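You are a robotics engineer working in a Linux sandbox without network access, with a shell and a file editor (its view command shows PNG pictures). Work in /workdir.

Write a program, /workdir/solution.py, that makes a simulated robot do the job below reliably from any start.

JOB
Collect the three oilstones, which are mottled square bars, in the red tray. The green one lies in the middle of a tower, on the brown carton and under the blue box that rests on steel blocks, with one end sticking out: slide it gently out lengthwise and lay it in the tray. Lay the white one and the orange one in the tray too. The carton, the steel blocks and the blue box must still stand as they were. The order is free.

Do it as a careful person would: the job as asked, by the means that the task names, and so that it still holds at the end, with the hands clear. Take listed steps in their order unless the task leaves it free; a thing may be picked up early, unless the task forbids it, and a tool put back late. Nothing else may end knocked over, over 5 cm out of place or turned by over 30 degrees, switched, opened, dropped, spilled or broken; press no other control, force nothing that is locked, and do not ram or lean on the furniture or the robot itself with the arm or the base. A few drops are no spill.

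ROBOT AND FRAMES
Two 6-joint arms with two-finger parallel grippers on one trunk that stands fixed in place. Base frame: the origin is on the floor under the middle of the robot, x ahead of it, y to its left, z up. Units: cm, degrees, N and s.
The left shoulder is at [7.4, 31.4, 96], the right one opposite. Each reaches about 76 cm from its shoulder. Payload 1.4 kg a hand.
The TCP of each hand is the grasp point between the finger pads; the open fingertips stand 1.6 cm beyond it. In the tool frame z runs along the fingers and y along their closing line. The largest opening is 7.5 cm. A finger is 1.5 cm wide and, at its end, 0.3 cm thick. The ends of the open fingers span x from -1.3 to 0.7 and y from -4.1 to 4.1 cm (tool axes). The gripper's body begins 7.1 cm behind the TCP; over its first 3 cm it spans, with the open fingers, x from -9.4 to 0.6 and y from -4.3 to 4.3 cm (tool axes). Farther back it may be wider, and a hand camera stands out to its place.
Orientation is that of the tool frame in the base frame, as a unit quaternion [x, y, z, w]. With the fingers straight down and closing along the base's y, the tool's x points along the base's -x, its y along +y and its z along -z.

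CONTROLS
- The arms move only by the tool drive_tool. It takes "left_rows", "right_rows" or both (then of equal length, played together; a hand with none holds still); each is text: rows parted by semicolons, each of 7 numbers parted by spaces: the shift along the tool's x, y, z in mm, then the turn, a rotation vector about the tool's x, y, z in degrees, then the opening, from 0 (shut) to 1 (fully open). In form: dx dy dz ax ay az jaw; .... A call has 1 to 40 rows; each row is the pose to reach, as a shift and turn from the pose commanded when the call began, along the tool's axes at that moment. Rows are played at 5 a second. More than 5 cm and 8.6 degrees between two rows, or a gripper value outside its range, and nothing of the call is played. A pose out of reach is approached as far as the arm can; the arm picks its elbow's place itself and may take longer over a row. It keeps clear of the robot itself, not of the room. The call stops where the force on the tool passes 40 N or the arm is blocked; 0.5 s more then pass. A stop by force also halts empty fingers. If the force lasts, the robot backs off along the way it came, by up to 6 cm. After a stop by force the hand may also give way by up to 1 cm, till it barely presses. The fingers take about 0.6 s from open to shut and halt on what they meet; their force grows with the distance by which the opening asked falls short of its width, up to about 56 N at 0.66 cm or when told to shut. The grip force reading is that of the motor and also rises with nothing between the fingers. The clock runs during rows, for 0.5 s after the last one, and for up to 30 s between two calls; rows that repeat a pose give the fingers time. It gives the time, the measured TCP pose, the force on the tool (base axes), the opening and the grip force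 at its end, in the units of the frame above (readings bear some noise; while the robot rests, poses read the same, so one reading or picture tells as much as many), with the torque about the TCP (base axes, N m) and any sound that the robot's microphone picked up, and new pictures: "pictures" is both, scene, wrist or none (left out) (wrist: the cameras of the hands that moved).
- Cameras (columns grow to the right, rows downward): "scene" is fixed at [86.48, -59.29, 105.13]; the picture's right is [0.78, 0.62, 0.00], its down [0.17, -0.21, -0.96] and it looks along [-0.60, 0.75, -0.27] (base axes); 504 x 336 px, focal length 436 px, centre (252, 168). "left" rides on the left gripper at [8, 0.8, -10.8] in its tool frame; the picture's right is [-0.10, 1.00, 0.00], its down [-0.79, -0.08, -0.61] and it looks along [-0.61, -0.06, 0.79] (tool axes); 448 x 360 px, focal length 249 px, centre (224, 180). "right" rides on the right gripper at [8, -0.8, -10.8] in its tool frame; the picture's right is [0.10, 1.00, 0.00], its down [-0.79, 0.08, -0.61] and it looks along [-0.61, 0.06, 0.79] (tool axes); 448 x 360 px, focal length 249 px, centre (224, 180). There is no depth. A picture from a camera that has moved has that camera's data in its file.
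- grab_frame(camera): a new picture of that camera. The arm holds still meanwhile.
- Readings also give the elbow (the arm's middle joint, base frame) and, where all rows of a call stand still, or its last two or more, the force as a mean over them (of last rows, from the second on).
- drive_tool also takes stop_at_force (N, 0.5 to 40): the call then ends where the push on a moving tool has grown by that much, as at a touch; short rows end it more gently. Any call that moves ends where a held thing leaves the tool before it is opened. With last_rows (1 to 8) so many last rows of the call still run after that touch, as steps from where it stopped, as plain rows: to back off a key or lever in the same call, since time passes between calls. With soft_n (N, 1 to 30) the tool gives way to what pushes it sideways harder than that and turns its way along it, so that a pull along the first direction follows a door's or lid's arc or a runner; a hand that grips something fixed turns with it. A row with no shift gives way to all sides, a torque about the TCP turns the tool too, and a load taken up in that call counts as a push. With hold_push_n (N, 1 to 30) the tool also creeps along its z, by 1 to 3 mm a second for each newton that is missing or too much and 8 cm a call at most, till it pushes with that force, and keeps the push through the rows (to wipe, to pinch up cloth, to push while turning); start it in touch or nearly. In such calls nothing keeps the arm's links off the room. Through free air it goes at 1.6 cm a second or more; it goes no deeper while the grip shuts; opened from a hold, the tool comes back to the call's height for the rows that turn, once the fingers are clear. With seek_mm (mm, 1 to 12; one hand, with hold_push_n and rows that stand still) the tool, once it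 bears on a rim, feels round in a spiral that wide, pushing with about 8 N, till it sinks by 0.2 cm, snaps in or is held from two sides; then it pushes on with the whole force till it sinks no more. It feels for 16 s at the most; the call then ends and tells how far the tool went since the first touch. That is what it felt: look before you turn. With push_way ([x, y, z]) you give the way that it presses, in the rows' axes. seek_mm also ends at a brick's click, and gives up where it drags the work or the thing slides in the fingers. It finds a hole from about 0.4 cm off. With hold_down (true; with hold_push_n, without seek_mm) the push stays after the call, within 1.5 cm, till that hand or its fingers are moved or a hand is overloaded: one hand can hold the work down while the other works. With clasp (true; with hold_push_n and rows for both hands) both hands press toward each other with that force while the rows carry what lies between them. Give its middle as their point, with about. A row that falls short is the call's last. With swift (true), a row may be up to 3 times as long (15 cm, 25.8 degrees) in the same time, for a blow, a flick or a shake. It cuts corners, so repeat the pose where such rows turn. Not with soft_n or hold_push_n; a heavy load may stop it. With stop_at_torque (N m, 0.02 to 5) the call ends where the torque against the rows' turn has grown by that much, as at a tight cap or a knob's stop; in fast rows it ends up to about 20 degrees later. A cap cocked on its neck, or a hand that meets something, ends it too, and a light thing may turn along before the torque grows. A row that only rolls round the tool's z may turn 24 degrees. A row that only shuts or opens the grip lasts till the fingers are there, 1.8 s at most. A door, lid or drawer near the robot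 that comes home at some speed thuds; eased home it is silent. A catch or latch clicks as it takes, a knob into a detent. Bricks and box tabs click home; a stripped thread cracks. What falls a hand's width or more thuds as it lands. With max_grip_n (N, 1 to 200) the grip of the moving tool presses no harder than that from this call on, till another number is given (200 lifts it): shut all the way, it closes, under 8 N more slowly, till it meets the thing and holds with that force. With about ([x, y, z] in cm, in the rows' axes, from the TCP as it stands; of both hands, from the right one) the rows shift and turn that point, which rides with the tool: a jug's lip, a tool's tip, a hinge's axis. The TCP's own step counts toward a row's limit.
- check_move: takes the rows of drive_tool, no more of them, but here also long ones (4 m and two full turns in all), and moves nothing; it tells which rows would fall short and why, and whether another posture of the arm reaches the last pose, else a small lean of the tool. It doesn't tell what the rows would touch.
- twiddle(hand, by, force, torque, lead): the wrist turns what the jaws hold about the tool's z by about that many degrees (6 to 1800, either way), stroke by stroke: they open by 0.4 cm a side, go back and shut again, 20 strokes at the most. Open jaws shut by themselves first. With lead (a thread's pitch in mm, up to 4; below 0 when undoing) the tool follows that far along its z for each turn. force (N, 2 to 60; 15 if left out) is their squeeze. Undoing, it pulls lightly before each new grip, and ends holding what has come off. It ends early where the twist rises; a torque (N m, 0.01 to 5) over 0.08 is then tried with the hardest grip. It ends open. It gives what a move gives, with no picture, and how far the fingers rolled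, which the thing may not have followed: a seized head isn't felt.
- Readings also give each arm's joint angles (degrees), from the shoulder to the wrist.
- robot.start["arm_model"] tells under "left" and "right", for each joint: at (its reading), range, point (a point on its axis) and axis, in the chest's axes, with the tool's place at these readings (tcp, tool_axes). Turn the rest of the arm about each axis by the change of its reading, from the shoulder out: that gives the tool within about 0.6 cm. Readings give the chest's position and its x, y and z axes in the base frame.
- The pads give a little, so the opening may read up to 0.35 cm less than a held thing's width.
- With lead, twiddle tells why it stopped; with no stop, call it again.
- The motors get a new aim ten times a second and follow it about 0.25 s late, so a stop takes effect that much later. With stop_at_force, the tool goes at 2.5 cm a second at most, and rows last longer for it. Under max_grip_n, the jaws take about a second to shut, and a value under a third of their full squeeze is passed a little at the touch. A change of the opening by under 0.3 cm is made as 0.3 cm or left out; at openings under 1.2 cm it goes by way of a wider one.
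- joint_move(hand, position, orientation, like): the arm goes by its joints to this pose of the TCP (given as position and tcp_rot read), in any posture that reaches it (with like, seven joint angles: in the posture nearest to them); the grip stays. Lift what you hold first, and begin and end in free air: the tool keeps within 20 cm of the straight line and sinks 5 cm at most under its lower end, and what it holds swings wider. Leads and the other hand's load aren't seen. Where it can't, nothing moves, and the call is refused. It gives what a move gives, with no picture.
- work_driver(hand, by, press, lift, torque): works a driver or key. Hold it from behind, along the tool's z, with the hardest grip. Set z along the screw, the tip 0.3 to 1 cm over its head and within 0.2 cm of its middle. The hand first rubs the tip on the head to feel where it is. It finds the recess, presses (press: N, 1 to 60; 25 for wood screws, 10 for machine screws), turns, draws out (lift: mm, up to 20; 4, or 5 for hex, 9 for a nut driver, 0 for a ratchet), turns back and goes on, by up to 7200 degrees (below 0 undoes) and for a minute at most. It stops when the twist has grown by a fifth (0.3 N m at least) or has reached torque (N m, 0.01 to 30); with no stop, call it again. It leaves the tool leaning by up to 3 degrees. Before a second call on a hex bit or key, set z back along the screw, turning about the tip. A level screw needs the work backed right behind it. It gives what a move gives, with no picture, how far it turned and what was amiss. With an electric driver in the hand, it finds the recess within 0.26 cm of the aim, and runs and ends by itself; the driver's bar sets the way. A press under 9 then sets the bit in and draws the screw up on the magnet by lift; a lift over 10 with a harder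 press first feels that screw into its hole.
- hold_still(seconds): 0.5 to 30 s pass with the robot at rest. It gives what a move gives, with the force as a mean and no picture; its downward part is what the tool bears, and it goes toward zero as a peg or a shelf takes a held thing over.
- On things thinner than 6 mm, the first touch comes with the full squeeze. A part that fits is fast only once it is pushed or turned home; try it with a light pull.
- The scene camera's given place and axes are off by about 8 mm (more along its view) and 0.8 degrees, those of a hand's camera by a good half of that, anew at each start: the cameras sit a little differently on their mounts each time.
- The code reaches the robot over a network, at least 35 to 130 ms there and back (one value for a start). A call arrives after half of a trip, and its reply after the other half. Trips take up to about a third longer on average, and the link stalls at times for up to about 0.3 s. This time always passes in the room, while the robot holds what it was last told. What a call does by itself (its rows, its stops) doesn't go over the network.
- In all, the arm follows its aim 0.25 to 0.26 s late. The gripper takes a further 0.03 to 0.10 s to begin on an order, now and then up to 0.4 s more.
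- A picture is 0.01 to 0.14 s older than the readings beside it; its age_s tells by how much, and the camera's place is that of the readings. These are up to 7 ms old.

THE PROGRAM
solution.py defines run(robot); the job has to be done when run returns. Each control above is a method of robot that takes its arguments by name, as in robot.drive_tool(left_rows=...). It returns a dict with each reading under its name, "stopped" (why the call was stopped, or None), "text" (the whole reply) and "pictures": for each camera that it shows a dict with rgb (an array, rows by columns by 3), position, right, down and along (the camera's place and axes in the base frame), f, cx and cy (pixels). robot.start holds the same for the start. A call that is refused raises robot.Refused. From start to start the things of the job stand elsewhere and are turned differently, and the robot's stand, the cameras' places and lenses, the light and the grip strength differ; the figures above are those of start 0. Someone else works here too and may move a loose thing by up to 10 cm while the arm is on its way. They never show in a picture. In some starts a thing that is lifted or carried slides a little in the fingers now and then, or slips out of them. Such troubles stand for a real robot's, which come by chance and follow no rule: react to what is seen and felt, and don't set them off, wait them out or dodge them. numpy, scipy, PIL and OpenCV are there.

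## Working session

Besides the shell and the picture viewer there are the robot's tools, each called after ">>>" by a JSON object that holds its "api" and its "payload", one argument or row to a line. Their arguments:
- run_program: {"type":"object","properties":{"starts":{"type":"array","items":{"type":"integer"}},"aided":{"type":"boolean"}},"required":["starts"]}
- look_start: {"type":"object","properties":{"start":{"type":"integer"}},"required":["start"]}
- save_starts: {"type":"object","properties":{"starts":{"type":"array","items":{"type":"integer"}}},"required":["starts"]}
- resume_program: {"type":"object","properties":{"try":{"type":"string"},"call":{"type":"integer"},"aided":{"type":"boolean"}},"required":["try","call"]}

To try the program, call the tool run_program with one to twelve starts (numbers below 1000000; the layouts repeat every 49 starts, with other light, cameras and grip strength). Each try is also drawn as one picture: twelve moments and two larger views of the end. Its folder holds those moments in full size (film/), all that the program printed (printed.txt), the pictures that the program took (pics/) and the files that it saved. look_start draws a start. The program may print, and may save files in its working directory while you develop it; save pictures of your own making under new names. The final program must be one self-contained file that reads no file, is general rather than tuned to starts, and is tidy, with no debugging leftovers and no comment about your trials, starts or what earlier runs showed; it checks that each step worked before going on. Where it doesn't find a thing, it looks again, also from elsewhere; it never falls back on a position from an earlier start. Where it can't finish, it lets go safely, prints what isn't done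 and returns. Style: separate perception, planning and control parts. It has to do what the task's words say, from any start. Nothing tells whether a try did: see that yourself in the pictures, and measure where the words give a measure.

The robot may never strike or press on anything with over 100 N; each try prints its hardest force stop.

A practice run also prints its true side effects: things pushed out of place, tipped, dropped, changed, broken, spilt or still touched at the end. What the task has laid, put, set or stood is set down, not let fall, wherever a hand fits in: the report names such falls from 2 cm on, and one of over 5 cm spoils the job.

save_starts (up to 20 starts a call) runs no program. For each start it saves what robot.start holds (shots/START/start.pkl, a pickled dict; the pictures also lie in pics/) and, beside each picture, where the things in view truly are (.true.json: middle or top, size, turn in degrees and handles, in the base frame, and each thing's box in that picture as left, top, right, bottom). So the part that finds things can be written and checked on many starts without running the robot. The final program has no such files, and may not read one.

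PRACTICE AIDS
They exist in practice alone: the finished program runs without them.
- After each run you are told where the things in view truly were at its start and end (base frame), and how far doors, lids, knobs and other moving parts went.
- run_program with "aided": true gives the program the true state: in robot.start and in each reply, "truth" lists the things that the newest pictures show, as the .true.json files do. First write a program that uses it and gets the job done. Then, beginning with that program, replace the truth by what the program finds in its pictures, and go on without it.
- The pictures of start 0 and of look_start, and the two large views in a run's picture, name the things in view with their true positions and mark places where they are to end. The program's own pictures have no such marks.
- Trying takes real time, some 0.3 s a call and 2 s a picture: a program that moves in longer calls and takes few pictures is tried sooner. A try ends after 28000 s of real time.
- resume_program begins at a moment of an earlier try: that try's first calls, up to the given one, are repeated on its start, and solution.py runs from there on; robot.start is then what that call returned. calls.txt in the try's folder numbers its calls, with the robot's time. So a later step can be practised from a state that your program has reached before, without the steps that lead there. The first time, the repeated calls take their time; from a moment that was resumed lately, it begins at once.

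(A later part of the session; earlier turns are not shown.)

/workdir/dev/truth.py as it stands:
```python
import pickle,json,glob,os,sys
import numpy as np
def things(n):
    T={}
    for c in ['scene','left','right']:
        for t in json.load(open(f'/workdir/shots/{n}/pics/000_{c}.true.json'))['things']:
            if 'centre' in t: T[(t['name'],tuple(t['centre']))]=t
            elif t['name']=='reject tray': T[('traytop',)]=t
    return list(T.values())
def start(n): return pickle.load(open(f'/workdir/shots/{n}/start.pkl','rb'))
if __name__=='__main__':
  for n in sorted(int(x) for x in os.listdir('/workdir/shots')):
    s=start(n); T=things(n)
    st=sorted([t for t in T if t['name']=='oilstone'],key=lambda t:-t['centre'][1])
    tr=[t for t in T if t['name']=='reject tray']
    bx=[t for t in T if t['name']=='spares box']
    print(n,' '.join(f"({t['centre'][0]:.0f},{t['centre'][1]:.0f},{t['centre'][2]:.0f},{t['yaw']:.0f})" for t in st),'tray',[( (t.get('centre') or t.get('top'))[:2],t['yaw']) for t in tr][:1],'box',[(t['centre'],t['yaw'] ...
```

```bash
cd /workdir; cat src/c_planning.py
```

```text
# ==============================================================================
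# Planning
# ==============================================================================

# A finger's edges in tool axes: x, thickness, z.
FINGER_EDGES = np.array([
    [0.65, 0.3, 1.65], [0.65, 0.42, 0.6], [0.65, 0.55, -0.4], [0.65, 0.8, -1.4], [0.65, 1.25, -2.5],
    [0.65, 1.7, -3.6], [0.65, 2.3, -5.2], [-0.75, 0.3, 1.6], [-1.5, 0.3, 0.7], [-2.3, 0.3, -0.3],
    [-3.1, 0.3, -1.3], [-4.0, 0.4, -2.3], [-5.0, 0.6, -3.4], [-7.0, 1.0, -4.7], [-9.4, 2.2, -5.7]])
# Balls (x, y, z, radius) that stand for the gripper's rail, its body and its camera.
BODY_BALLS = np.vstack([grid((-8.4, -4.4, -0.4), (-3.4, 0, 3.4), (-8.0,), (1.3,)),
                        grid((-4.4,), (0,), (-11, -14.5, -18), (3.4,)),
                        [[8.7, 0, -11.7, 2.0], [4.0, 0, -11.5, 1.5]]])
ROBOT_BEAM = (make_pose([2, 0, 80]), np.array([14.0, 50.0, 11.0]))
PARKED = {"left": (24, 45, 99), "right": (24, -45, 99)}
GAZE = unit(np.array([-0.34, 0.0, 0.94]))

TIP_GAP = 0.55          # of the fingertips above what the stone lies on
RELEASE_OPENING = 3.3
APPROACH = (7, 3, 0)    # distances from a grasp at which the hand stops to look
LIFT = 4.2              # of a carried stone above its place
PULL = 12.0             # of the green stone out of the tower
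MIN_SLACK, MIN_ROOM = 0.45, 0.2
REGRASP_COST = 5.0

Pick = namedtuple("Pick", "side offset grasp opening")
Place = namedtuple("Place", "pose in_tray")    # a pose in the tray's frame or in the room


def hand_balls(opening):
    """Balls that stand for a hand; they grow with the doubt far from the fingertips."""
    edges = np.vstack([FINGER_EDGES, FINGER_EDGES[FINGER_EDGES[:, 2] > -1.5] * [1, 0, 1]])
    fingers = np.vstack([(edges + opening / 2 * Y) * [1, sign, 1] for sign in (1, -1)])
    balls = np.vstack([np.c_[fingers, np.zeros(len(fingers))], BODY_BALLS])
    balls[:, 3] += 0.03 * np.maximum(np.hypot(balls[:, 0], balls[:, 2]) - 3, 0)
    return balls


def stone_outline(heights):
    half = STONE_WIDTH / 2
    return grid(np.linspace(-0.5, 0.5, 9) * STONE_LENGTH, (-half, half), heights)


def grasp_family():
    """Poses of the tool on a lying stone, in the stone's frame, and what speaks against each."""
    along, tilt, flip = grid((-5.1, -4, -2, 0, 2, 4), (-28, -20, -10, 0, 12, 24, 33, 40, 45), (0, 180)).T
    turned, balls = spin(Y, tilt) @ spin(X, 180), hand_balls(STONE_WIDTH)
    lowest = (carry(turned, balls[:, :3])[..., 2] - balls[:, 3]).min(-1)
    grasps = nudge(turned, np.c_[along, 0 * along, TIP_GAP - STONE_WIDTH / 2 - lowest])
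    pad = grid(np.arange(-2.9, 0.6, 0.2), (0,), np.arange(-1.3, 1.6, 0.2))
    pad = pad[pad[:, 0] > 0.8 * pad[:, 2] - 2.0]
    area = 0.04 * (box_distance(carry(grasps, pad), np.array(SIZES["stone"]) / 2) < 0).sum(-1)
    cost = 0.15 * np.abs(along) + 4 / np.maximum(area, 0.1) + (tilt / 40) ** 2
    return (spin(UP, flip) @ grasps)[area > 2], cost[area > 2]


def skews(in_tower):
    """Turns (and their costs) by which closing pads may bring a stone into line with them."""
    if in_tower:
        turns = grid((0, -8, 8, -90, 90), (0,), (0,))
    else:
        turns = grid((0, -12, 12), (0,), (0, -20, 20, -36, 36))
    return spin(UP, turns[:, 2]) @ spin(X, turns[:, 0]), (
        0.14 * (np.abs(turns[:, 0]) % 90) + 0.07 * np.abs(turns[:, 2]))


def leans():
    """Poses (and their costs) in which a stone may be let go, relative to lying flat."""
    turns = np.array([[0, 0, 0], [12, 0, 0], [-12, 0, 0], [25, 0, 0], [-25, 0, 0],
                      [0, 10, 0], [0, -10, 0]], float)
    poses = make_pose(turn=turns)
    lowest = carry(poses, CORNERS * np.array(SIZES["stone"]) / 2)[..., 2].min(-1)
    return nudge(poses, np.outer(-lowest - STONE_WIDTH / 2, UP)), np.abs(turns) @ [0.12, 0.3, 0]


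def straight(start, end, step=2.5, turn=5.5):
    change = gap(start, end)
    count = int(max(np.divide(span(change), (step, turn)))) + 1
    return nudge(start, *np.split(np.outer(np.arange(1, count + 1) / count, change), 2, -1))


def swung(arm, start, end):
    """The path on which all joints turn evenly."""
    first, last = arm.inverse(start)[0], arm.inverse(end)[0]
    fine = arm.forward(np.linspace(first, last, 13))
    lengths, angles = span(gap(fine[:-1], fine[1:]))
    count = int(12 * max(lengths.max() / 2.5, angles.max() / 5.5)) + 1
    return arm.forward(np.linspace(first, last, count + 1)[1:])


def facing_down(bearing, outward=0, sideways=0, roll=0):
    """A tool pose with the fingers down and the camera toward the robot, then tilted and rolled."""
    return spin(UP, bearing) @ spin(Y, 180 - outward) @ spin(X, sideways) @ spin(UP, roll)


class Planner:
    """Chooses viewpoints, grasps, places and paths from what the world model believes."""

    def __init__(self, world):
        self.world = world
        self.grasps, self.grasp_costs = grasp_family()
        self.random = np.random.default_rng(1)
        self.eyes = []

    # ---- reach and room

    def _obstacles(self):
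        boxes = [ROBOT_BEAM]
        if not self.world.things["carton"].known:
            boxes.append((make_pose([60, 0, BENCH_Z]), np.array([35, 60, TOWER_HEIGHT])))
        for name, thing in self.world.things.items():
            if not thing.known or thing.holder:
                continue
            pose = self.world.pose(name)
            if thing.kind != "tray":
                boxes.append((pose, thing.half))
                continue
            for axis, sign in itertools.product((X, Y), (-1, 1)):
                wall = pose @ make_pose(sign * axis * (thing.half - TRAY_WALL / 2))
                boxes.append((wall, thing.half * (1 - axis) + axis * TRAY_WALL / 2))
        return boxes

    def _clearance(self, points, radii):
        """Distances (up to 5) of sets of balls from the things, and from the bench."""
        room = np.full(points.shape[:-1], 5.0)
        for pose, half in self._obstacles():
            near = (np.abs(points - origin(pose)) < np.abs(pose[:3, :3]) @ half + 5 + radii[:, None]).all(-1)
            distance = box_distance(carry(invert(pose), points[near]), half)
            room[near] = np.minimum(room[near], distance - np.broadcast_to(radii, near.shape)[near])
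        return room.min(-1), (points[..., 2] - radii).min(-1) - self.world.bench_height()

    def _room(self, side, tools, opening, load=None):
        """Clearance of an arm, with a stone if that is given in the tool's frame."""
        arm, balls = self.world.arms[side], hand_balls(opening)
        if load is not None:
            corners = carry(load, stone_outline((-STONE_WIDTH / 2, STONE_WIDTH / 2)))
            balls = np.vstack([balls, np.c_[corners, np.zeros(len(corners))]])
        _, elbow, link = arm.chain(arm.inverse(tools)[0])
        wrist = carry(link, np.array([[0, 0, 0], [arm.LINK, 0, 0], [arm.LINK, 0, 4]]))
        fore = wrist[..., :1, :] + (elbow[..., None, :] - wrist[..., :1, :]) * [[0.25], [0.5]]
        points = np.concatenate([carry(tools, balls[:, :3]), wrist, fore], -2)
        return self._clearance(points, np.r_[balls[:, 3], np.full(5, 4.2)])

    def _slack(self, side, tools):
        return self.world.arms[side].slack(tools, self.world.joint_errors(side))

    def _rate(self, side, tools, opening, shifts, backs=()):
        """The cost of working at each tool pose, with shifts in the room and steps back from it."""
        costs = np.full(tools.shape[:-2], np.inf)
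        good = self._slack(side, tools) > MIN_SLACK
        poses = tools[good][:, None]
        poses = np.concatenate([nudge(poses, shifts), poses @ make_pose(np.outer(backs, -UP))], 1)
        slack = self._slack(side, poses).min(-1)
        room, height = self._room(side, poses[slack > MIN_SLACK], opening)
        good[good] = slack > MIN_SLACK
        room = np.where(height.min(-1) > 0.1, room.min(-1), 0)
        costs[good] = np.where(room > MIN_ROOM, 1.5 / (slack[slack > MIN_SLACK] + 0.3)
                               + 0.7 / np.clip(room, MIN_ROOM, 2), np.inf)
        return costs

    # ---- paths and viewpoints

    def _margin(self, side, path, load):
        joints = self.world.arms[side].inverse(path)[0]
        if self._slack(side, path[1:]).min() < 0.1 or np.abs(np.diff(joints, axis=0)).max() > 14:
            return -np.inf
        return np.minimum(*self._room(side, path, self.world.opening[side], load)).min()

    def route(self, side, goal):
        """A clear path from the hand to a pose, as direct as can be, or None."""
        arm, start, load = self.world.arms[side], self.world.tool(side), self.world.load(side)
        ends = np.minimum(*self._room(side, np.array([start, goal]), self.world.opening[side], load))
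        needed = min(ends.min() - 0.3, 2.5 if load is None else 1.3)
        first, last = arm.inverse(start)[0], arm.inverse(goal)[0]
        shares, scatter = self.random.random((2, 400, 1))
        vias = first + (last - first) * shares + self.random.normal(size=(400, 6)) * 35 * scatter
        detours = np.linalg.norm(vias - first, axis=1) + np.linalg.norm(vias - last, axis=1)
        vias = arm.forward(vias[np.argsort(detours)])
        paths = itertools.chain(
            [straight(start, goal), swung(arm, start, goal)],
            (np.vstack([swung(arm, start, via), swung(arm, via, goal)])
             for via in vias[self._slack(side, vias) > MIN_SLACK]))
        for path in paths:
            if self._margin(side, np.vstack([start[None], path]), load) > needed:
                return path
        return None

    def parked(self, side):
        x, y, _ = PARKED[side] - self.world.arms[side].base
        return nudge(facing_down(np.degrees(np.arctan2(y, x))), PARKED[side])

    def viewpoint(self, side, target):
        """A pose well above the things from which a hand's camera sees a point, from a new side."""
        arm, count = self.world.arms[side], 800
        x, y, _ = target - arm.base
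        angles = self.random.uniform(-1, 1, (4, count)) * [[25], [45], [30], [100]]
        turned = facing_down(*(angles + [[np.degrees(np.arctan2(y, x))], [20], [0], [0]]))
        gaze = turned[:, :3, :3] @ GAZE
        distance = self.random.uniform(24, 55, count)
        eyes = target - gaze * distance[:, None]
        tools = nudge(turned, eyes - turned[:, :3, :3] @ origin(MOUNTS[side]))
        room, height = self._room(side, tools, FULL_OPENING)
        good = (self._slack(side, tools) > 2) & (room > 4) & (height > TOWER_HEIGHT + 1.5)
        costs = distance / 25 + 3 * gaze[:, 2]
        for eye, direction in self.eyes:
            costs += np.exp(-np.linalg.norm(eyes - eye, axis=1) / 12 - np.linalg.norm(gaze - direction, axis=1))
        for name in ("box", "carton"):
            if self.world.things[name].known:
                back = invert(self.world.pose(name))
                costs += 3 * box_hides(carry(back, eyes), carry(back, target[None]), self.world.things[name].half)
        if not good.any():
            return None
        best = np.where(good, costs, np.inf).argmin()
        self.eyes.append((eyes[best], gaze[best]))
        return tools[best]

    # ---- where a stone may be laid

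    def _spots(self, poses, name):
        """The clearance of a stone at each of these poses from the other things."""
        outline = stone_outline((0,))
        with self.world.without(name):
            return self._clearance(carry(poses, outline), np.zeros(len(outline)))[0]

    def tray_slots(self, name):
        """Poses in the tray for a stone, at costs that heed the room left for the others."""
        tray = self.world.things["tray"]
        x, y, turn = grid(np.arange(-7, 7.1, 1), np.arange(-5, 5.1, 1), np.arange(-90, 90, 15)).T
        height = TRAY_FLOOR - tray.half[2] + STONE_WIDTH / 2
        local = make_pose(np.c_[x, y, height + 0 * x], np.outer(turn, UP))
        inside = (np.abs(carry(local, stone_outline((0,)))[..., :2]) < tray.half[:2] - TRAY_WALL).all((1, 2))
        poses = self.world.pose("tray") @ local[inside]
        room = self._spots(poses, name)
        poses, costs = poses[room > 0.4], 1.2 / np.minimum(room[room > 0.4], 2.5)
        others = sum(not self.world.in_tray(other) for other in STONES if other != name)
        if others and len(poses):
            tools = poses[:, None] @ self.grasps
            slack = np.maximum(*(self._slack(side, tools) for side in SIDES))
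            reach = np.where(slack > MIN_SLACK, self.grasp_costs + 1.5 / (np.abs(slack) + 0.3), 12).min(1)
            worth = np.exp(-costs - reach)
            between = carry(invert(poses)[:, None] @ poses, stone_outline((0,))[::2] * [1, 0, 0])
            apart = box_distance(between, self.world.things[name].half).min(-1) - STONE_WIDTH / 2
            apart = np.minimum(apart, apart.T)
            fits = np.where(apart > 0.7, np.exp(-2.5 / np.maximum(apart, 0.7)), 0)
            choices = fits * worth
            left = choices.sum(1) if others == 1 else (choices @ fits * choices).sum(1)
            costs = costs + np.log((left.max() + 1e-20) / (left + 1e-20))
        keep = np.argsort(costs)[:200]
        return poses[keep], costs[keep]

    def bench_spots(self, name):
        """Poses on the free bench where a stone can wait for another grasp."""
        points = self.world.bench_points()
        points = points[np.linalg.norm(points[:, :2] - [6, 0], axis=1) < 62]
        points = points[self.random.integers(len(points), size=600)]
        poses = make_pose(points + STONE_WIDTH / 2 * UP, np.outer(self.random.uniform(-90, 90, 600), UP))
        room = self._spots(poses, name)
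        good = (room > 1.5) & self.world.on_bench(carry(poses, grid((-5, 0, 5), (-2, 2), (0,)))).all(-1)
        return poses[good][:200], 2 / room[good][:200]

    def _laying(self, name, side, grasps, poses, costs, leaning):
        """Costs of laying a stone at each pose with each grasp, and the poses of release."""
        tilts, tilt_costs = (part[:None if leaning else 1] for part in leans())
        poses = (poses[:, None] @ tilts).reshape(-1, 4, 4)
        with self.world.without(name):
            rates = self._rate(side, poses[:, None] @ grasps, RELEASE_OPENING, np.outer((0, LIFT), UP))
        return poses, rates + np.add.outer(costs, tilt_costs).reshape(-1, 1)

    def _onward(self, name, spots, slots):
        """The cost of taking a stone from each spot on the bench into the tray."""
        totals = np.full(len(spots), 30.0)
        for side in SIDES:
            laying = self._laying(name, side, self.grasps, *slots, False)[1].min(0, initial=np.inf)
            useful = np.argsort(laying + self.grasp_costs)[:30]
            with self.world.without(name):
                rates = self._rate(side, spots[:, None] @ self.grasps[useful], 5.2, np.outer((0, LIFT), UP))
            totals = np.minimum(totals, (rates + (laying + self.grasp_costs)[useful]).min(1))
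        return totals + REGRASP_COST

    def _goals(self, name):
        """Where a stone may go next, with costs: into the tray, or else onto the bench."""
        slots = self.tray_slots(name)
        yield slots, True
        spots, costs = self.bench_spots(name)
        yield (spots, costs + self._onward(name, spots, slots)), False

    # ---- taking and laying

    def way_off(self, name):
        """The direction in which a stone comes free."""
        return -self.world.pose("box")[:3, 0] if self.world.in_tower(name) else UP

    def slide(self, name):
        """Poses for the green stone on its way out, clear of the steel blocks and barely on the carton."""
        way, stone = self.way_off(name), self.world.pose(name)
        middle = (self.world.place_of("near steel") + self.world.place_of("far steel")) / 2
        middle[2] = self.world.place_of("carton")[2] + (SIZES["carton"][2] + STONE_WIDTH) / 2 + 0.25
        out = (origin(stone) - middle) @ way
        upright = make_pose(middle, heading(self.world.pose("box")) * UP)
        local = invert(upright) @ stone
        line = upright @ spin(X, np.degrees(np.arctan2(local[2, 1], local[1, 1])))
        distances = [d for d in (7, 8, 9, 10, 11.5, 13, 15, 16.5, 6.1 + PULL) if d > out + 0.4]
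        return nudge(line, np.outer(distances, way))

    def tool_over(self, name, place, height):
        """The tool's pose with the held stone at some height over its place."""
        pose = self.world.pose("tray") @ place.pose if place.in_tray else place.pose
        return nudge(pose @ invert(self.world.load(self.world.things[name].holder)), height * UP)

    def still_good(self, name, place, tool, height):
        """Whether a place can still be used after a new look, from the tool pose that was meant for it."""
        side = self.world.things[name].holder
        distance, angle = span(gap(tool, self.tool_over(name, place, height)))
        final = self.tool_over(name, place, 0)
        room = self._room(side, final, STONE_WIDTH, self.world.load(side))[0]
        near = distance < 0.9 + 0.25 * height and angle < 8 + height
        return near and room > 0 and self._slack(side, final) > 0.15

    def _takings(self, name, side):
        """The grasps with which a hand can take a stone: number, cost and how it is done."""
        stone, in_tower, way = self.world.pose(name), self.world.in_tower(name), self.way_off(name)
        shifts = np.outer((PULL / 2, PULL) if in_tower else (LIFT,), way)
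        turns, turn_costs = skews(in_tower)
        pivots = make_pose(origin(self.grasps) * X)
        offsets = pivots @ turns[:, None] @ invert(pivots)
        rise = np.abs(turns[:, None, 2, 1:2])
        offsets = nudge(offsets, np.where(rise > 0.9, 0.35 * UP, 0.25 * Y) if in_tower else 2.2 * rise * UP)
        openings = (FULL_OPENING, 5.4, 4.2)
        costs = np.array([self._rate(side, stone @ offsets @ self.grasps, opening, shifts, APPROACH)
                          + 1.5 / (opening - STONE_WIDTH - 0.5) for opening in openings]) + turn_costs[:, None] + self.grasp_costs
        for number in range(len(self.grasps)):
            opening, turn = np.unravel_index(costs[..., number].argmin(), costs.shape[:2])
            if np.isfinite(costs[opening, turn, number]):
                pick = Pick(side, offsets[turn, number], self.grasps[number], openings[opening])
                yield costs[opening, turn, number], pick

    def pick(self, name, unrest=0.0):
        """How best to take a stone so that it gets into the tray, or None."""
        takings = {side: list(self._takings(name, side)) for side in SIDES}
        best, lowest = None, np.inf
        for goals, in_tray in self._goals(name):
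            for side, options in takings.items():
                if options and len(goals[0]):
                    grasps = np.array([pick.grasp for _, pick in options])
                    costs = self._laying(name, side, grasps, *goals, len(options) < 12)[1].min(0)
                    costs += [cost + unrest * self.random.random() for cost, _ in options]
                    if costs.min() < lowest:
                        best, lowest = options[costs.argmin()][1], costs.min()
            if lowest < 14:
                break
        self.cost = lowest
        return best

    def places(self, name):
        """Where to let go of a held stone, the best places first."""
        side = self.world.things[name].holder
        grasp, options = invert(self.world.load(side))[None], []
        for goals, in_tray in self._goals(name):
            poses, costs = self._laying(name, side, grasp, *goals, True)
            poses = invert(self.world.pose("tray")) @ poses if in_tray else poses
            options += [(cost, Place(pose, in_tray)) for pose, (cost,) in zip(poses, costs) if cost < np.inf]
            options.sort(key=lambda option: option[0])
            if options and options[0][0] < 11:
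                break
        self.cost = options[0][0] if options else np.inf
        return [place for _, place in options[:8]]
```

```bash
cd /workdir; cat src/d_control.py src/e_job.py; cat dev/rec.py
```

```text
# ==============================================================================
# Control
# ==============================================================================

JOINT_FRICTION = np.array([0.17, 0.7, 0.45, 0.38, 0.4, 0.3])   # usual lag behind the aim
ROWS_PER_CALL = 40
HELD_WIDTH = (1.9, 3.0)


class Setback(Exception):
    """A step did not work; the job takes stock and goes on from what is then the case."""


class Hand:
    """Drives one hand to true poses, making up for the friction in its joints."""

    def __init__(self, robot, world, side):
        self.robot, self.world, self.side = robot, world, side
        self.arm = world.arms[side]
        self.aim = read_pose(robot.start, side)
        self.jaw = world.opening[side] / FULL_OPENING
        self.lags = np.outer((-1, 1), JOINT_FRICTION)

    def _play(self, poses):
        for first in range(0, len(poses), ROWS_PER_CALL):
            part = poses[first:first + ROWS_PER_CALL]
            changes = gap(np.eye(4), invert(self.aim) @ part) * [10, 10, 10, 1, 1, 1]
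            rows = "; ".join(" ".join(f"{value:.3f}" for value in (*change, min(self.jaw, 1)))
                             for change in changes)
            reply = self.robot.drive_tool(**{self.side + "_rows": rows})
            self.world.read(reply)
            self.aim = read_pose(reply, self.side) if reply["stopped"] else part[-1]
            if reply["stopped"]:
                raise Setback(f"the {self.side} hand was stopped: {reply['stopped']}")

    def _lag(self):
        return self.arm.inverse(self.aim)[0] - self.world.joints[self.side]

    def follow(self, path):
        """Runs along a path, leading each joint by the lag that it last showed in that direction."""
        joints = np.vstack([self.world.joints[self.side], self.world.readings_for(self.side, path)])
        travel = joints[-1] - joints[max(0, len(joints) - 4)]
        way = np.sign(travel) * (np.abs(travel) > 0.05)
        lead = self.lags.mean(0) + 0.4 * way * (self.lags[1] - self.lags[0])
        lead = np.where(np.abs(travel) > 2, lead, way * np.maximum(way * lead, way * self._lag()))
        lead = np.clip(np.where(way == 0, self._lag(), lead), -3 * JOINT_FRICTION, 3 * JOINT_FRICTION)
        poses = [self.aim, *self.arm.forward(joints[1:] + lead)]
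        self._play(np.vstack([straight(a, b, 4.5, 8) for a, b in zip(poses, poses[1:])]))
        shown = np.clip(self._lag(), -2 * JOINT_FRICTION, 2 * JOINT_FRICTION)
        self.lags += 0.5 * (shown - self.lags) * (np.outer((-1, 1), travel) > 1.2)

    def settle(self, goal, tolerance=0.15, tries=4):
        """Corrects the hand's pose till it is at the goal; gives the distance that is left."""
        for _ in range(tries):
            distance, angle = span(gap(self.world.tool(self.side), goal))
            if distance < tolerance and angle < 5 * tolerance:
                break
            self.follow(goal[None])
        return span(gap(self.world.tool(self.side), goal))[0]

    def glide(self, goal, step=1.0):
        self.follow(straight(self.world.tool(self.side), goal, step))

    def shift(self, vector, step=1.0):
        self.glide(nudge(self.world.tool(self.side), vector), step)

    def open(self, width):
        if abs(width / FULL_OPENING - self.jaw) > 0.02:
            self.jaw = width / FULL_OPENING
            self._play(np.array([self.aim] * 2))

    def shut(self):
        """Closes the fingers by stages, so that they meet a stone softly."""
        for width in (4.4, 3.4, 2.7, 0):
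            if width < self.jaw * FULL_OPENING:
                self.open(width)

    def holding(self):
        return self.jaw == 0 and HELD_WIDTH[0] < self.world.opening[self.side] < HELD_WIDTH[1]


# ==============================================================================
# The job
# ==============================================================================

MAX_STEPS = 45


class Job:
    """Decides on the next step from what is believed, carries it out and checks it."""

    def __init__(self, robot):
        self.robot = robot
        self.world = World(robot.start)
        self.planner = Planner(self.world)
        self.hands = {side: Hand(robot, self.world, side) for side in SIDES}
        self.active = None
        self.way_out = None
        self.failures = dict.fromkeys(STONES, 0)

    # ---- moving and looking

    def look(self, camera, sought=(), tumbled=False):
        data = self.robot.grab_frame(camera=camera)["pictures"][camera]
        return self.world.observe(self.world.picture(camera, data), sought, tumbled)

    def travel(self, side, goal):
        path = self.planner.route(side, goal)
        if path is None:
            raise Setback(f"no clear path for the {side} hand")
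        self.hands[side].follow(path)

    def park(self, side):
        self.travel(side, self.planner.parked(side))

    def use(self, side):
        """Gives the bench over to one hand."""
        if self.active not in (None, side):
            self.park(self.active)
        self.active = side
        return self.hands[side]

    def view(self, side, target, sought, tumbled=False):
        """Looks at a point from above; gives what was seen."""
        pose = self.planner.viewpoint(side, target)
        if pose is None:
            return []
        self.use(side).open(FULL_OPENING)
        self.travel(side, pose)
        return self.look(side, sought, tumbled)

    def nearer_side(self, point):
        return "left" if point[1] > (-12 if self.active == "left" else 12) else "right"

    def missing(self):
        return [name for name, thing in self.world.things.items() if not thing.known]

    def survey(self):
        """Finds the things, and lets each hand's camera see enough to calibrate its arm."""
        self.look("scene", ["carton", "tray"])
        for side in SIDES:
            self.park(side)
        tray, tower = (self.world.place_of(name) for name in ("tray", "green"))
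        between = (tray + tower) / 2 * (1 - UP) + BENCH_Z * UP
        for side, target in (("left", between), ("left", tower), ("left", tray),
                             ("right", between), ("right", tray), ("right", tray - 20 * Y)):
            self.view(side, target, self.missing())

    def search(self):
        """Looks all over the bench for what is missing."""
        for target in self.planner.random.permutation(grid((45, 65), (-35, -12, 12, 33), (BENCH_Z,))):
            self.view(self.nearer_side(target), target, self.missing(), tumbled=True)
            if not self.missing():
                return
        self.look("scene", self.missing())

    def find_again(self, name):
        """Looks for a stone round where it was, from several sides."""
        target = self.world.place_of(name)
        for _ in range(3):
            if name in self.view(self.nearer_side(target), target, [name, "tray"], tumbled=True):
                return
        self.world.forget(name)

    # ---- taking a stone

    def approach(self, name, pick):
        """Comes up to a stone by stages and looks at each; gives whether it stayed put."""
        hand, planned = self.use(pick.side), self.world.pose(name)
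        hand.open(pick.opening)
        for distance in APPROACH:
            goal = self.world.pose(name) @ pick.offset @ pick.grasp @ make_pose(-distance * UP)
            if distance == APPROACH[0]:
                self.travel(pick.side, goal)
            else:
                self.way_out = goal[:3, 2] * (distance - APPROACH[0])
                hand.glide(goal)
            if hand.settle(goal, 0.15 + 0.04 * distance) > 0.8:
                raise Setback(f"the {pick.side} hand did not get to the {name} stone")
            if name not in self.look(pick.side, [name]):
                if distance:
                    self.doubted.add(name)
                    return False
            elif max(np.divide(span(gap(planned, self.world.pose(name))), (1.5, 8))) > 1:
                return False
        hand.settle(self.world.pose(name) @ pick.offset @ pick.grasp)
        return True

    def take(self, name):
        pick = self.planner.pick(name, unrest=1.5 * self.failures[name])
        self.failures[name] += 1
        if pick is None:
            self.failures[name] += 1
            self.doubted.add(name)
            raise Setback(f"no grasp for the {name} stone is in reach")
        if not self.approach(name, pick):
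            raise Setback(f"the {name} stone is not where it was")
        hand, taken = self.hands[pick.side], self.world.pose(name) @ pick.offset
        hand.shut()
        if not hand.holding():
            self.doubted.add(name)
            raise Setback(f"the fingers missed the {name} stone")
        self.world.grip(name, pick.side, taken)
        self.way_out = None
        if not self.world.in_tower(name):
            hand.shift(LIFT * UP)

    def slide_out(self, name):
        """Draws the held stone out of the tower along its length, in short and checked steps."""
        side = self.world.things[name].holder
        hand = self.hands[side]
        self.look(side, [name])
        for pose in self.planner.slide(name):
            goal = pose @ invert(self.world.load(side))
            hand.glide(goal, 0.4)
            if hand.settle(goal, 0.3, 2) > 1.0 or not hand.holding():
                raise Setback(f"the {name} stone does not follow the hand")

    # ---- laying it down

    def lay(self, name):
        side = self.world.things[name].holder
        hand = self.hands[side]
        self.look(side, [name])
        for place in self.planner.places(name):
            path = self.planner.route(side, self.planner.tool_over(name, place, LIFT))
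            if path is not None:
                break
        else:
            raise Setback(f"no place for the {name} stone is in reach")
        hand.follow(path)
        for height in (LIFT, 0.15):
            goal = self.planner.tool_over(name, place, height)
            if height < LIFT:
                self.way_out = LIFT * UP
                hand.glide(goal, 0.6)
            if hand.settle(goal, 0.25, 2) > 1.0 or not hand.holding():
                raise Setback(f"the {name} stone did not get to its place")
            self.look(side, [name, "tray"])
            if not self.planner.still_good(name, place, goal, height):
                raise Setback(f"the place for the {name} stone has changed")
        hand.open(RELEASE_OPENING)
        self.world.release(name)
        self.way_out = None
        hand.shift(3 * UP, 0.7)
        hand.open(FULL_OPENING)
        hand.shift(4 * UP)
        if name not in self.look(side, [name]):
            self.doubted.add(name)

    # ---- the whole

    def take_stock(self):
        """After a setback: notes a lost stone and backs away from close quarters."""
        way_out, self.way_out = self.way_out, None
        if self.active is None:
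            return
        hand, held = self.hands[self.active], self.world.held()
        if held and not hand.holding():
            way_out = self.planner.way_off(held) * 5
            self.world.release(held)
            self.doubted.add(held)
        if hand.jaw == 0 and not hand.holding():
            hand.open(4.2)
        if way_out is not None:
            hand.shift(way_out)

    def confirm(self):
        """Checks from above that all stones lie in the tray."""
        target, seen = self.world.place_of("tray"), set()
        for _ in range(3):
            seen |= set(self.view(self.nearer_side(target), target, ["tray", *STONES]))
            if seen >= {"tray", *STONES}:
                break
        self.doubted |= set(STONES) - seen
        return not self.doubted and not self.undone()

    def undone(self):
        return [name for name in STONES if not self.world.in_tray(name)]

    def step(self):
        """Does what comes next; gives whether the job is done."""
        held = self.world.held()
        if held and not self.hands[self.active].holding():
            raise Setback(f"the {held} stone slipped out")
        if held:
            (self.slide_out if self.world.in_tower(held) else self.lay)(held)
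        elif self.doubted:
            self.find_again(self.doubted.pop())
        elif self.missing():
            self.search()
        elif self.undone():
            self.take(min(self.undone(), key=lambda name: self.failures[name] // 3))
        else:
            return self.confirm()
        return False

    def work(self):
        self.doubted = set()
        self.survey()
        for _ in range(MAX_STEPS):
            try:
                if self.step():
                    break
            except Setback as setback:
                print(setback)
                self.take_stock()
        if self.active:
            self.park(self.active)
        print("not done:", self.undone())


def run(robot):
    Job(robot).work()


# ---- dev recorder
import pickle, time, traceback
LOG = []; NOTES = []; CALLS = []; SNAPS = []
np.set_printoptions(precision=2, suppress=True, linewidth=170)
def note(*a): NOTES.append('%d: ' % len(CALLS) + ' '.join(str(x) for x in a))
_find = World._find; _conv = convincing; FITS = []; EVENTS = []
def convincing(fit, thing):
    FITS.append(fit); return _conv(fit, thing)
def find(w, pic, names, *a):
    FITS.clear(); r = _find(w, pic, names, *a); f = r or max(FITS, key=Fit.merit, default=None)
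    if f: LOG.append('%s%s%s %.2f/%.2f/%.1f/%.0f' % ('' if r else '!', names[0][0], '+' if f.moved else '', f.match, f.contrast, f.seen, f.surprise))
    return r
World._find = find
def event(name, make):
    f = getattr(World, name)
    def g(w, *a):
        EVENTS.append((name, *make(w, *a))); return f(w, *a)
    setattr(World, name, g)
event('read', lambda w, r: ({k: v for k, v in r.items() if k != 'pictures'},))
event('grip', lambda w, n, side, pose: (n, side, invert(w.pose(n)) @ pose))
event('release', lambda w, n: (n,)); event('forget', lambda w, n: (n,))
def terr(w, name, T):
    P = w.pose(name); k = {'stone': 'oilstone', 'tray': 'reject tray', 'box': 'spares box', 'carton': 'carton'}[w.things[name].kind]
    c = [(np.array(t.get('centre') or np.add(t['top'], [0, 0, .7])), t['yaw']) for t in T or [] if t['name'] == k]
    if not c: return None
    c, y = min(c, key=lambda a: np.linalg.norm(a[0] - origin(P)))
    return np.r_[origin(P) - c, (heading(P) - y + 90) % 180 - 90]
_obs = World.observe
def observe(w, pic, sought=(), *a, **k):
    import copy
    LOG.clear(); t0 = time.time(); ref = lambda: w.camera('scene') if pic.camera == 'scene' else w.tool(pic.camera)
    before = {n: invert(ref()) @ w.pose(n) for n in w.things}; snap = pickle.dumps(w.__dict__ | {'things': {n: t.__dict__ for n, t in w.things.items()}, 'arms': None})
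    f = _obs(w, pic, sought, *a, **k); out = []
    for n in ('box', 'tray', 'white', 'orange', 'green'):
        if n in f:
            d = span(gap(before[n], invert(ref()) @ w.pose(n))); e = terr(w, n, CALLS[-1][2].get('truth'))
            out.append('%s%s d%.1f/%.1f' % (n[0], '*' if w.things[n].holder else '', *d) + ('' if e is None else ' e(%.1f %.1f %.1f %.0f)' % tuple(e)))
    EVENTS.append(('look', len(SNAPS)))
    SNAPS.append((len(CALLS), snap, pic.camera, list(sought), a, k))
    note('LOOK#%d' % (len(SNAPS) - 1), pic.camera[0], '%.0fs' % (time.time() - t0), '; '.join(out), '|', ' '.join(LOG)); return f
World.observe = observe
def desc(p):
    g = p.grasp; tilt = np.degrees(np.arcsin(-g[2, 0])); s = origin(g)[0] * np.sign(g[0, 0]); r = Rotation.from_matrix(p.offset[:3, :3]).as_euler('ZYX', degrees=True)
    return '%s s%.0f t%.0f%s%s%s' % (p.side[0].upper(), s, tilt, ' r%.0f' % r[2] if abs(r[2]) > 1 else '', ' g%.0f' % r[0] if abs(r[0]) > 1 else '', ' o%.0f' % p.opening if p.opening < 7 else '')
def wrap(cls, name, show):
    f = getattr(cls, name)
    def g(self, *a, **k):
        r = f(self, *a, **k); note(show(self, r, *a)); return r
    setattr(cls, name, g)
wrap(Planner, 'pick', lambda s, r, n, *a: 'PICK %s %s cost %.1f' % (n, r and desc(r), getattr(s, 'cost', 0)))
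wrap(Planner, 'places', lambda s, r, n, *a: 'PLACES %s %s cost %.1f' % (n, r and (r[0].in_tray, gap(np.eye(4), r[0].pose)), getattr(s, 'cost', 0)))
wrap(Hand, 'settle', lambda s, r, g, *a: 'settle %s' % gap(g, s.world.tool(s.side)))
wrap(Hand, 'shut', lambda s, r: 'SHUT %.2f' % s.world.opening[s.side])
_init = Setback.__init__
Setback.__init__ = lambda s, *a: (_init(s, *a), note('SETBACK', *a))[0]
class Recorder:
    def __init__(s, robot): s.robot, s.start, s.Refused = robot, robot.start, robot.Refused
    def __getattr__(s, name):
        def call(**k):
            r = getattr(s.robot, name)(**k); CALLS.append((name, k, r)); return r
        return call
_run = run
def run(robot):
    try: _run(Recorder(robot))
    finally:
        open('notes.txt', 'w').write('\n'.join(NOTES) + '\n'); pickle.dump((robot.start, CALLS, SNAPS, EVENTS), open('log.pkl', 'wb'))
```

```bash
cd /workdir; cat dev/replay.py; cat dev/all.sh; cat dev/look.py; cat dev/mont.py; ls runs
```

```text
# replay.py [-v] RUN[:last look][@k,k..] : runs the present perception over a recorded run
exec(open('/workdir/dev/pt.py').read())
import os
ALIAS={'white':STONES[0],'orange':STONES[1]}
def replay(run,last=999,show=(),verbose=False,hook=None):
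    start,CALLS,SNAPS,EVENTS=pickle.load(open('/workdir/runs/%s/log.pkl'%run,'rb')); w=World(start); ims=[]; rows=[]; al=lambda n:ALIAS.get(n,n); t0=time.time()
    for ev in EVENTS:
        if ev[0]=='read': w.read(ev[1])
        elif ev[0]=='grip': w.grip(al(ev[1]),ev[2],w.pose(al(ev[1]))@ev[3])
        elif ev[0]=='release': w.release(al(ev[1]))
        elif ev[0]=='forget': w.forget(al(ev[1]))
        elif ev[0]=='look':
            k=ev[1]
            if k>last: break
            c,snap,cam,sought,a,kw=SNAPS[k]; d=CALLS[c-1][2]['pictures'][cam]; T=CALLS[c-1][2].get('truth'); pic=w.picture(cam,d); LOG.clear()
            sought=[al(n) for n in sought]; tumbled=bool(a and a[0])
            if w.held() and not tumbled: sought=[n for n in sought if n!='tray' or cam=='scene']
            if k<12: sought+=[n for n in STONES[:2] if not w.things[n].known and cam!='scene']
            ref=lambda: w.camera('scene') if cam=='scene' else w.tool(cam)
            before={n:invert(ref())@w.pose(n) for n in w.things}; was={n:t.known for n,t in w.things.items()}; RES.clear()
            f=w.observe(pic,sought,tumbled); txt=[]
            for n,(fit,ok) in RES.items():
                m='box' if n=='carton' else n; dd=span(gap(before[m],invert(ref())@w.pose(m))); e=terr(w,m,T) if T else np.zeros(4)
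                rows.append(dict(run=run,k=k,name=n,held=bool(w.things[n].holder),ok=ok,was=was[n],sought=n in sought or (n=='carton' and 'green' in sought and 'green' in w.tower),d=dd,e=e,cam=cam,**{x:getattr(fit,x) for x in ('match','contrast','seen','surprise','moved')}))
                if ok: txt.append('%s%s d%.1f/%.1f e(%.1f %.1f %.1f %.0f)'%(n[0],'*' if w.things[n].holder else '',*dd,*e))
            if verbose or k in show: print(k,cam[0],'; '.join(txt),'|',' '.join(LOG))
            if k in show: ims.append(draw(w,pic,d['rgb'],'%s %d'%(run[4:],k)))
            if hook: hook(w,pic,d,k,T)
    return rows,ims,time.time()-t0
RES={}; _find2=World._find
def find2(w,pic,names,*a):
    r=_find2(w,pic,names,*a); f=r or max(FITS,key=Fit.merit,default=None)
    if f: RES[names[0]]=(f,r is not None)
    return r
World._find=find2
def summary(rows):
    tag=lambda r:'%s%s%d'%(r['name'][0],'*' if r['held'] else '',r['k']); ok=[r for r in rows if r['ok'] and r['was']]
    return 'n%d su%.1f'%(len(ok),np.mean([r['surprise'] for r in ok]))+' MISS '+' '.join(tag(r) for r in rows if not r['ok'] and r['was'] and r['sought'])+' (other %d)'%sum(not r['ok'] and r['was'] and not r['sought'] and r['seen']>0.35 for r in rows)+' JUMP '+' '.join(tag(r)+':%.1f/%.0f'%r['d'] for r in ok if r['k']>4 and (r['d'][0]>1.3 or r['d'][1]>5))+' ERR '+' '.join(tag(r) for r in ok if r['k']>4 and (np.linalg.norm(r['e'][:3])>2.2 or abs(r['e'][3])>5))
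if __name__=='__main__':
    ims=[]; R=[]
    for a in sys.argv[1:]:
        if a=='-v': continue
        a,_,show=a.partition('@'); run,_,last=a.partition(':'); show=[int(x) for x in show.split(',') if x]
        rows,im,t=replay(run,int(last or max(show,default=999)),show,'-v' in sys.argv); ims+=im; R+=rows
        if not show: print(run,'%.0fs'%t,summary(rows)[:420],flush=True)
    if ims: mont(ims,min(4,len(ims)),'/workdir/dev/v.png')
    pickle.dump(R,open('/tmp/rows%s.pkl'%os.environ.get('TAG',''),'wb'))
#!/bin/bash
cd /workdir; export OMP_NUM_THREADS=1 OPENBLAS_NUM_THREADS=1
TAG=a python3 dev/replay.py 010_start2 011_start0:16 011_start1 011_start3 011_start4:15 011_start5:22 011_start6:26 011_start8 > /tmp/ra.txt 2>&1 &
TAG=b python3 dev/replay.py 010_start19 011_start9 011_start11 011_start12:24 011_start20 011_start25 > /tmp/rb.txt 2>&1; wait; cat /tmp/ra.txt /tmp/rb.txt | sed 's/_start/_/'
# usage: look.py RUN k k k : redo these looks from their recorded belief with the present code, and draw them
exec(open('/workdir/dev/pt.py').read())
import os
def load(run):
    return pickle.load(open('/workdir/runs/%s/log.pkl'%run,'rb'))
def restore(start,snap):
    w=World(start); d=pickle.loads(snap); th=d.pop('things'); d.pop('arms'); w.__dict__.update(d)
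    for n,t in th.items(): w.things[n].__dict__.update(t)
    return w
def redo(L,k):
    start,CALLS,SNAPS=L[:3]; c,snap,cam,sought,a,kw=SNAPS[k]; w=restore(start,snap); d=CALLS[c-1][2]['pictures'][cam]
    pic=Picture(cam,d); LOG.clear(); ref=lambda: w.camera('scene') if cam=='scene' else w.tool(cam)
    before={n:invert(ref())@w.pose(n) for n in w.things}
    f=w.observe(pic,sought,*a,**kw); T=CALLS[c-1][2].get('truth')
    txt='; '.join('%s%s d%.1f/%.1f'%(n[0],'*' if w.things[n].holder else '',*span(gap(before[n],invert(ref())@w.pose(n))))+(' e(%.1f %.1f %.1f %.0f)'%tuple(terr(w,n,T)) if T else '') for n in ('box','tray','white','orange','green') if n in f)
    return w,pic,d,txt
if __name__=='__main__':
    ims=[]
    for a in sys.argv[1:]:
        if '_' in a: L=load(a); continue
        w,pic,d,txt=redo(L,int(a)); print(a,txt,'|',' '.join(LOG)); ims.append(draw(w,pic,d['rgb'],a))
    mont(ims,min(4,len(ims)),'/workdir/dev/v.png')
import sys,pickle,numpy as np,cv2
def mont(ims,cols,fn,scale=1.0):
    h=max(i.shape[0] for i in ims); w=max(i.shape[1] for i in ims)
    rows=(len(ims)+cols-1)//cols
    M=np.zeros((rows*h,cols*w,3),np.uint8)
    for k,i in enumerate(ims):
        r,c=divmod(k,cols); M[r*h:r*h+i.shape[0],c*w:c*w+i.shape[1]]=i
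    if scale!=1: M=cv2.resize(M,None,fx=scale,fy=scale,interpolation=cv2.INTER_CUBIC if scale>1 else cv2.INTER_AREA)
    cv2.imwrite(fn,M[...,::-1])
if __name__=='__main__':
    cam=sys.argv[1]; a,b=int(sys.argv[2]),int(sys.argv[3])
    ims=[]
    for n in range(a,b):
        s=pickle.load(open(f'shots/{n}/start.pkl','rb'))
        im=s['pictures'][cam]['rgb'].copy()
        cv2.putText(im,str(n),(5,20),0,0.7,(255,255,0),2)
        ims.append(im)
    mont(ims,4,sys.argv[4])
def scatter(series,xl,yl,title='',size=(480,330)):
    W,H=size; im=np.full((H,W,3),255,np.uint8); f=lambda x,y:(int((x-xl[0])/(xl[1]-xl[0])*W),int(H-(y-yl[0])/(yl[1]-yl[0])*H))
    for y in np.arange(np.ceil(yl[0]),yl[1]): cv2.line(im,f(xl[0],y),f(xl[1],y),(200,200,200) if y else (0,0,0),1)
    cv2.line(im,f(0,yl[0]),f(0,yl[1]),(0,0,0),1); cv2.rectangle(im,(0,0),(W-1,H-1),(0,0,0),1)
    for xs,ys,c in series:
        for x,y in zip(xs,ys): cv2.circle(im,f(x,y),1,c,-1)
    cv2.putText(im,title,(3,14),0,0.5,(0,0,0),1); return im
004_start8
005_start8
006_start13
006_start19
006_start2
006_start31
007_start19
007_start2
007_start31
007_start8
008_start19
008_start2
008_start31
009_start19
009_start2
010_start19
010_start2
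011_start0
011_start1
011_start11
011_start12
011_start20
011_start25
011_start3
011_start4
011_start5
011_start6
011_start8
011_start9
```

```bash
cd /workdir; cat dev/t_plan.py; cat dev/t_green.py; cat dev/zoom.py; cat mk.sh
```

```text
exec(open('/workdir/dev/pt.py').read())
from feas import layout
def true_world(n):
    st,tr=layout(n); w=World(start(n))
    for k in w.tower: w.state[w.slots[k]][:2]=st[0][0]-[0.5,-4.1]-WORKSPACE.mean(0); w.things[k].known=True
    for k,(c,y) in zip(('white','orange'),st[1:]): w.put(k,make_pose(np.r_[c,72.25],y*UP),np.zeros(6))
    w.put('tray',make_pose(np.r_[tr[0],72.2],tr[1]*UP),np.zeros(6))
    w.footholds=[origin(w.pose(k))[:2] for k in ('white','orange')]+[p[:2] for k in ('carton','tray') for p in carry(w.pose(k),CORNERS*w.things[k].half*.6)]
    return w
def desc(p):
    g=p.grasp; tilt=np.degrees(np.arcsin(-g[2,0])); s=origin(g)[0]*np.sign(g[0,0]); r=Rotation.from_matrix(p.offset[:3,:3]).as_euler('ZYX',degrees=True)
    return '%s s%.0f t%.0f%s%s%s'%(p.side[0].upper(),s,tilt,' r%.0f'%r[2] if abs(r[2])>1 else '',' g%.0f'%r[0] if abs(r[0])>1 else '',' o%.0f'%p.opening if p.opening<7 else '')
def settle(w,side,T): w.joints[side]=w.arms[side].inverse(T)[0]
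if __name__=='__main__':
 for n in map(int,sys.argv[1:]):
    w=true_world(n); P=Planner(w); out=[]; t0=time.time()
    for name in STONES:
        for k in range(3):
            for sd in SIDES: settle(w,sd,P.parked(sd))
            p=P.pick(name)
            if p is None: out.append(name[0]+': NONE'); break
            c=P.cost; T=w.pose(name)@p.offset@p.grasp; w.opening[p.side]=p.opening
            r1=P.route(p.side,T@make_pose(-7*UP))
            settle(w,p.side,T); tw=w.in_tower(name); way=P.way_off(name); w.put(name,T@invert(p.grasp),np.zeros(6),p.side); w.opening[p.side]=2.5
            settle(w,p.side,nudge(T,way*(PULL if tw else LIFT)))
            pl=P.places(name)
            if not pl: out.append(name[0]+': NOPLACE'); w.things[name].holder=None; w.things[name].known=False; break
            r2=P.route(p.side,P.tool_over(name,pl[0],LIFT)); q=w.pose("tray")@pl[0].pose if pl[0].in_tray else pl[0].pose; lean=np.degrees(np.arccos(min(1,q[2,2])))
            w.put(name,make_pose(np.r_[origin(q)[:2],72.75 if pl[0].in_tray else 72.25],heading(q)*UP),np.zeros(6))
            out.append('%s:%s>%s%s %.0f%s%s'%(name[0],desc(p),'T' if pl[0].in_tray else '(%.0f,%.0f)'%tuple(origin(q)[:2]),' l%.0f'%lean if lean>1 else '',c,' !R1' if r1 is None else '',' !R2' if r2 is None else ''))
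            if pl[0].in_tray: break
    print(n,'ok ' if all(w.in_tray(k) for k in STONES) else 'BAD','%.0fs'%(time.time()-t0),' | '.join(out),flush=True)
exec(open('/workdir/dev/t_plan.py').read().split("if __name__")[0])
w=true_world(0); print(w.arms['left'].limits.T, w.arms['right'].limits.T)
for n in map(int,sys.argv[1:]):
    w=true_world(n); P=Planner(w); S=w.pose('green'); print('layout',n,origin(S))
    for side in SIDES:
      for r,flip in ((-90,0),(-90,180),(90,0),(90,180)):
        row=[]
        for t in (-30,-20,-15,-10,-5,0,5,10,20,30,40):
            best=None
            for s in np.arange(-6.0,-3,0.1):
                g=make_pose([s,0,0])@spin(X,r)@make_pose([0,0,0.6])@spin(UP,flip)@spin(Y,t)@spin(X,180); T=nudge(S@g,0.3*UP)
                room=P._room(side,T[None],6.0)[0][0]
                if room>0.3: best=(s,T,room)
            if best is None: continue
            s,T,room=best
            sl=[P._slack(side,nudge(T,-d*Y)) for d in (0,4,9,12)]
            back=T@make_pose(-7*UP)
            if min(sl[:3])>0.2: row.append('t%d s%.1f sl%.1f/%.1f/%.1f b%.1f/%.1f'%(t,s,sl[0],sl[2],sl[3],P._slack(side,back),P._room(side,back[None],6.0)[0][0]))
        if row: print(' ',side[0],r,flip,'; '.join(row))
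# zoom.py RUN name k k.. : zoom on one thing, model points coloured by confidence, with offsets
exec(open('/workdir/dev/look.py').read().split("if __name__")[0])
ims=[]; name=sys.argv[1]
for a in sys.argv[2:]:
    if '_' in a: L=load(a); continue
    w,pic,d,txt=redo(L,int(a)); P=[]
    for n in (w.tower if name=='tower' else [name]):
        m,_=w._model_points(pic,n,w.state)
        if not len(m[0]): continue
        F=w._frame(pic,n,None); sl,off,conf=w._measure(pic,n,F,m,1.0); P.append((pic.project(carry(F,m[0])),conf))
        print(a,n,' '.join('e%d%s n%d c%.2f o%.1f;'%(e,'' if m[3][m[2]==e][0] else 'i',(m[2]==e).sum(),conf[m[2]==e].mean(),np.median(off[m[2]==e])) for e in np.unique(m[2])))
    px=np.vstack([p for p,_ in P]); conf=np.concatenate([c for _,c in P])
    lo=np.maximum(px.min(0)-12,0).astype(int); hi=(px.max(0)+12).astype(int); crop=d['rgb'][lo[1]:hi[1],lo[0]:hi[0]]
    S=min(640/crop.shape[1],480/crop.shape[0]); im=cv2.resize(crop,None,fx=S,fy=S,interpolation=cv2.INTER_CUBIC)
    for p,c in zip(px,conf): cv2.circle(im,tuple(((p-lo+.5)*S).astype(int)),1,(0,255,255) if c>.5 else (255,255,0),-1)
    cv2.putText(im,a,(3,14),0,0.5,(255,255,0),1); ims.append(im)
mont(ims,min(3,len(ims)),'/workdir/dev/v.png')
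#!/bin/sh
cd /workdir; if [ "$1" = final ]; then cat src/*.py > solution.py; else cat src/*.py dev/rec.py > solution.py; fi; python3 -c "import solution"
```

```bash
cd /workdir; cp -r src /workdir/dev/src_v1; export OMP_NUM_THREADS=1 OPENBLAS_NUM_THREADS=1; cat dev/pt.py; python3 dev/look.py 011_start8 7 9 17 41 46 62 011_start20 13 41 011_start12 22 011_start6 22 011_start11 19 011_start1 49
```

```text
import sys,time,pickle; sys.path.insert(0,'/workdir/dev')
import glob
exec(compile(''.join(open(f).read() for f in sorted(glob.glob('/workdir/src/*.py'))),'/workdir/dev/cat.py','exec')); open('/workdir/dev/cat.py','w').write(''.join(open(f).read() for f in sorted(glob.glob('/workdir/src/*.py'))))
from truth import things as truth_things,start
from mont import mont
np.set_printoptions(precision=2,suppress=True,linewidth=190)
def draw(w,pic,rgb,text='',S=1):
    im=cv2.resize(rgb,None,fx=S,fy=S,interpolation=cv2.INTER_CUBIC) if S!=1 else rgb.copy()
    for n,t in w.things.items():
        if not t.known: continue
        m,_=w._model_points(pic,n,w.state)
        if len(m[0]):
            for p in pic.project(carry(w._frame(pic,n,None),m[0])): cv2.circle(im,(int((p[0]+.5)*S),int((p[1]+.5)*S)),0,(0,255,255),-1)
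    cv2.putText(im,text,(3,14),0,0.45,(255,255,0),1); return im
def terr(w,name,T):
    P=w.pose(name); k={'stone':'oilstone','tray':'reject tray','box':'spares box','carton':'carton'}[w.things[name].kind]
    c=[(np.array(t.get('centre') or np.add(t['top'],[0,0,.7])),t['yaw']) for t in T if t['name']==k]
    if not c: return np.zeros(4)
    c,y=min(c,key=lambda a:np.linalg.norm(a[0]-origin(P)))
    return np.r_[origin(P)-c,(heading(P)-y+90)%180-90]
LOG=[]; FITS=[]; _find=World._find; _conv=convincing
def convincing(fit,thing):
    FITS.append(fit); return _conv(fit,thing)
def find(w,pic,names,*a):
    FITS.clear(); r=_find(w,pic,names,*a); f=r or max(FITS,key=Fit.merit,default=None)
    if f: LOG.append('%s%s%s %.2f/%.2f/%.1f/%.0f'%('' if r else '!',names[0][0],'+' if f.moved else '',f.match,f.contrast,f.seen,f.surprise))
    return r
World._find=find
7 b d0.9/0.2 e(0.5 1.2 -0.0 0); g d0.9/0.2 e(0.5 1.2 -0.0 0) | c 0.62/0.32/0.6/5 !t 0.00/0.00/0.0/0 !w+ 0.48/0.08/0.7/3
9 b d0.2/0.2 e(0.7 0.8 0.0 0); g d0.2/0.2 e(0.7 0.9 0.1 0) | c 0.66/0.36/0.7/2 !t 0.00/0.00/0.0/0 !w+ 0.80/0.00/0.2/4
17 t d0.2/0.3 e(0.8 0.3 0.1 1); w d0.3/0.6 e(3.6 -2.7 0.1 -1); o* d0.8/14.7 e(0.8 -0.1 0.8 0) | t 0.72/0.42/0.5/5 w 0.87/0.00/0.3/3 o+ 0.77/0.48/0.3/3
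41 b d0.2/0.3 e(1.1 0.3 -0.2 -0); t d0.2/0.2 e(0.7 -0.1 -0.2 -1); g* d2.6/30.0 e(-0.9 -1.0 -1.6 -1) | c 0.68/0.00/0.2/1 t 0.54/0.00/0.3/2 g+ 0.52/0.51/0.9/8
46 t d0.4/0.3 e(1.1 -0.6 -0.1 -1); w d3.9/1.8 e(0.4 -0.4 -0.1 1) | t 0.57/0.00/0.3/7 w+ 0.57/0.65/1.0/1 !o 0.07/0.00/0.4/0
62 t d0.4/0.4 e(0.9 -0.5 -0.1 -1); w d0.4/0.4 e(1.1 -0.3 -0.2 -1); o d5.0/11.1 e(3.2 0.1 -1.1 3); g d0.4/0.4 e(0.9 -0.4 0.0 -1) | t 0.66/0.72/1.0/4 w 0.89/0.42/1.0/0 o+ 0.83/0.54/1.0/1 g 0.85/0.33/1.0/1
13 w d1.3/0.4 e(2.8 -0.1 -0.1 0); o d0.3/0.4 e(1.1 -1.2 -0.3 -1) | !t 0.43/0.77/0.5/4 w+ 0.76/0.66/0.9/1 o 0.46/0.28/0.6/5
41 t d0.3/0.6 e(1.3 -0.5 -0.2 -0); w d0.5/0.5 e(2.1 -0.6 -0.1 -0); o d0.5/0.5 e(2.0 -0.6 -0.2 -0); g* d0.0/0.3 e(2.4 -0.4 -0.1 -1) | t 0.60/0.47/0.4/3 w 0.48/0.00/0.2/2 o 0.77/0.05/1.0/15 g 0.73/0.06/0.5/0
22 b d0.5/0.5 e(0.1 0.7 -0.3 1); g d0.5/0.5 e(0.1 0.8 -0.3 0) | c 0.68/0.29/0.8/4 !t 0.00/0.00/0.0/0
22  | !c 0.30/0.04/0.2/1
19 t d0.1/0.2 e(-0.4 -0.1 -0.2 0); w d0.2/0.2 e(-1.2 -0.3 0.0 -12); o d0.1/1.1 e(-0.1 -0.3 0.0 2) | t 0.67/0.00/0.2/0 w 0.55/0.00/0.4/0 o 0.76/0.68/1.0/2
49  | !g+ 0.38/0.44/0.5/5
```

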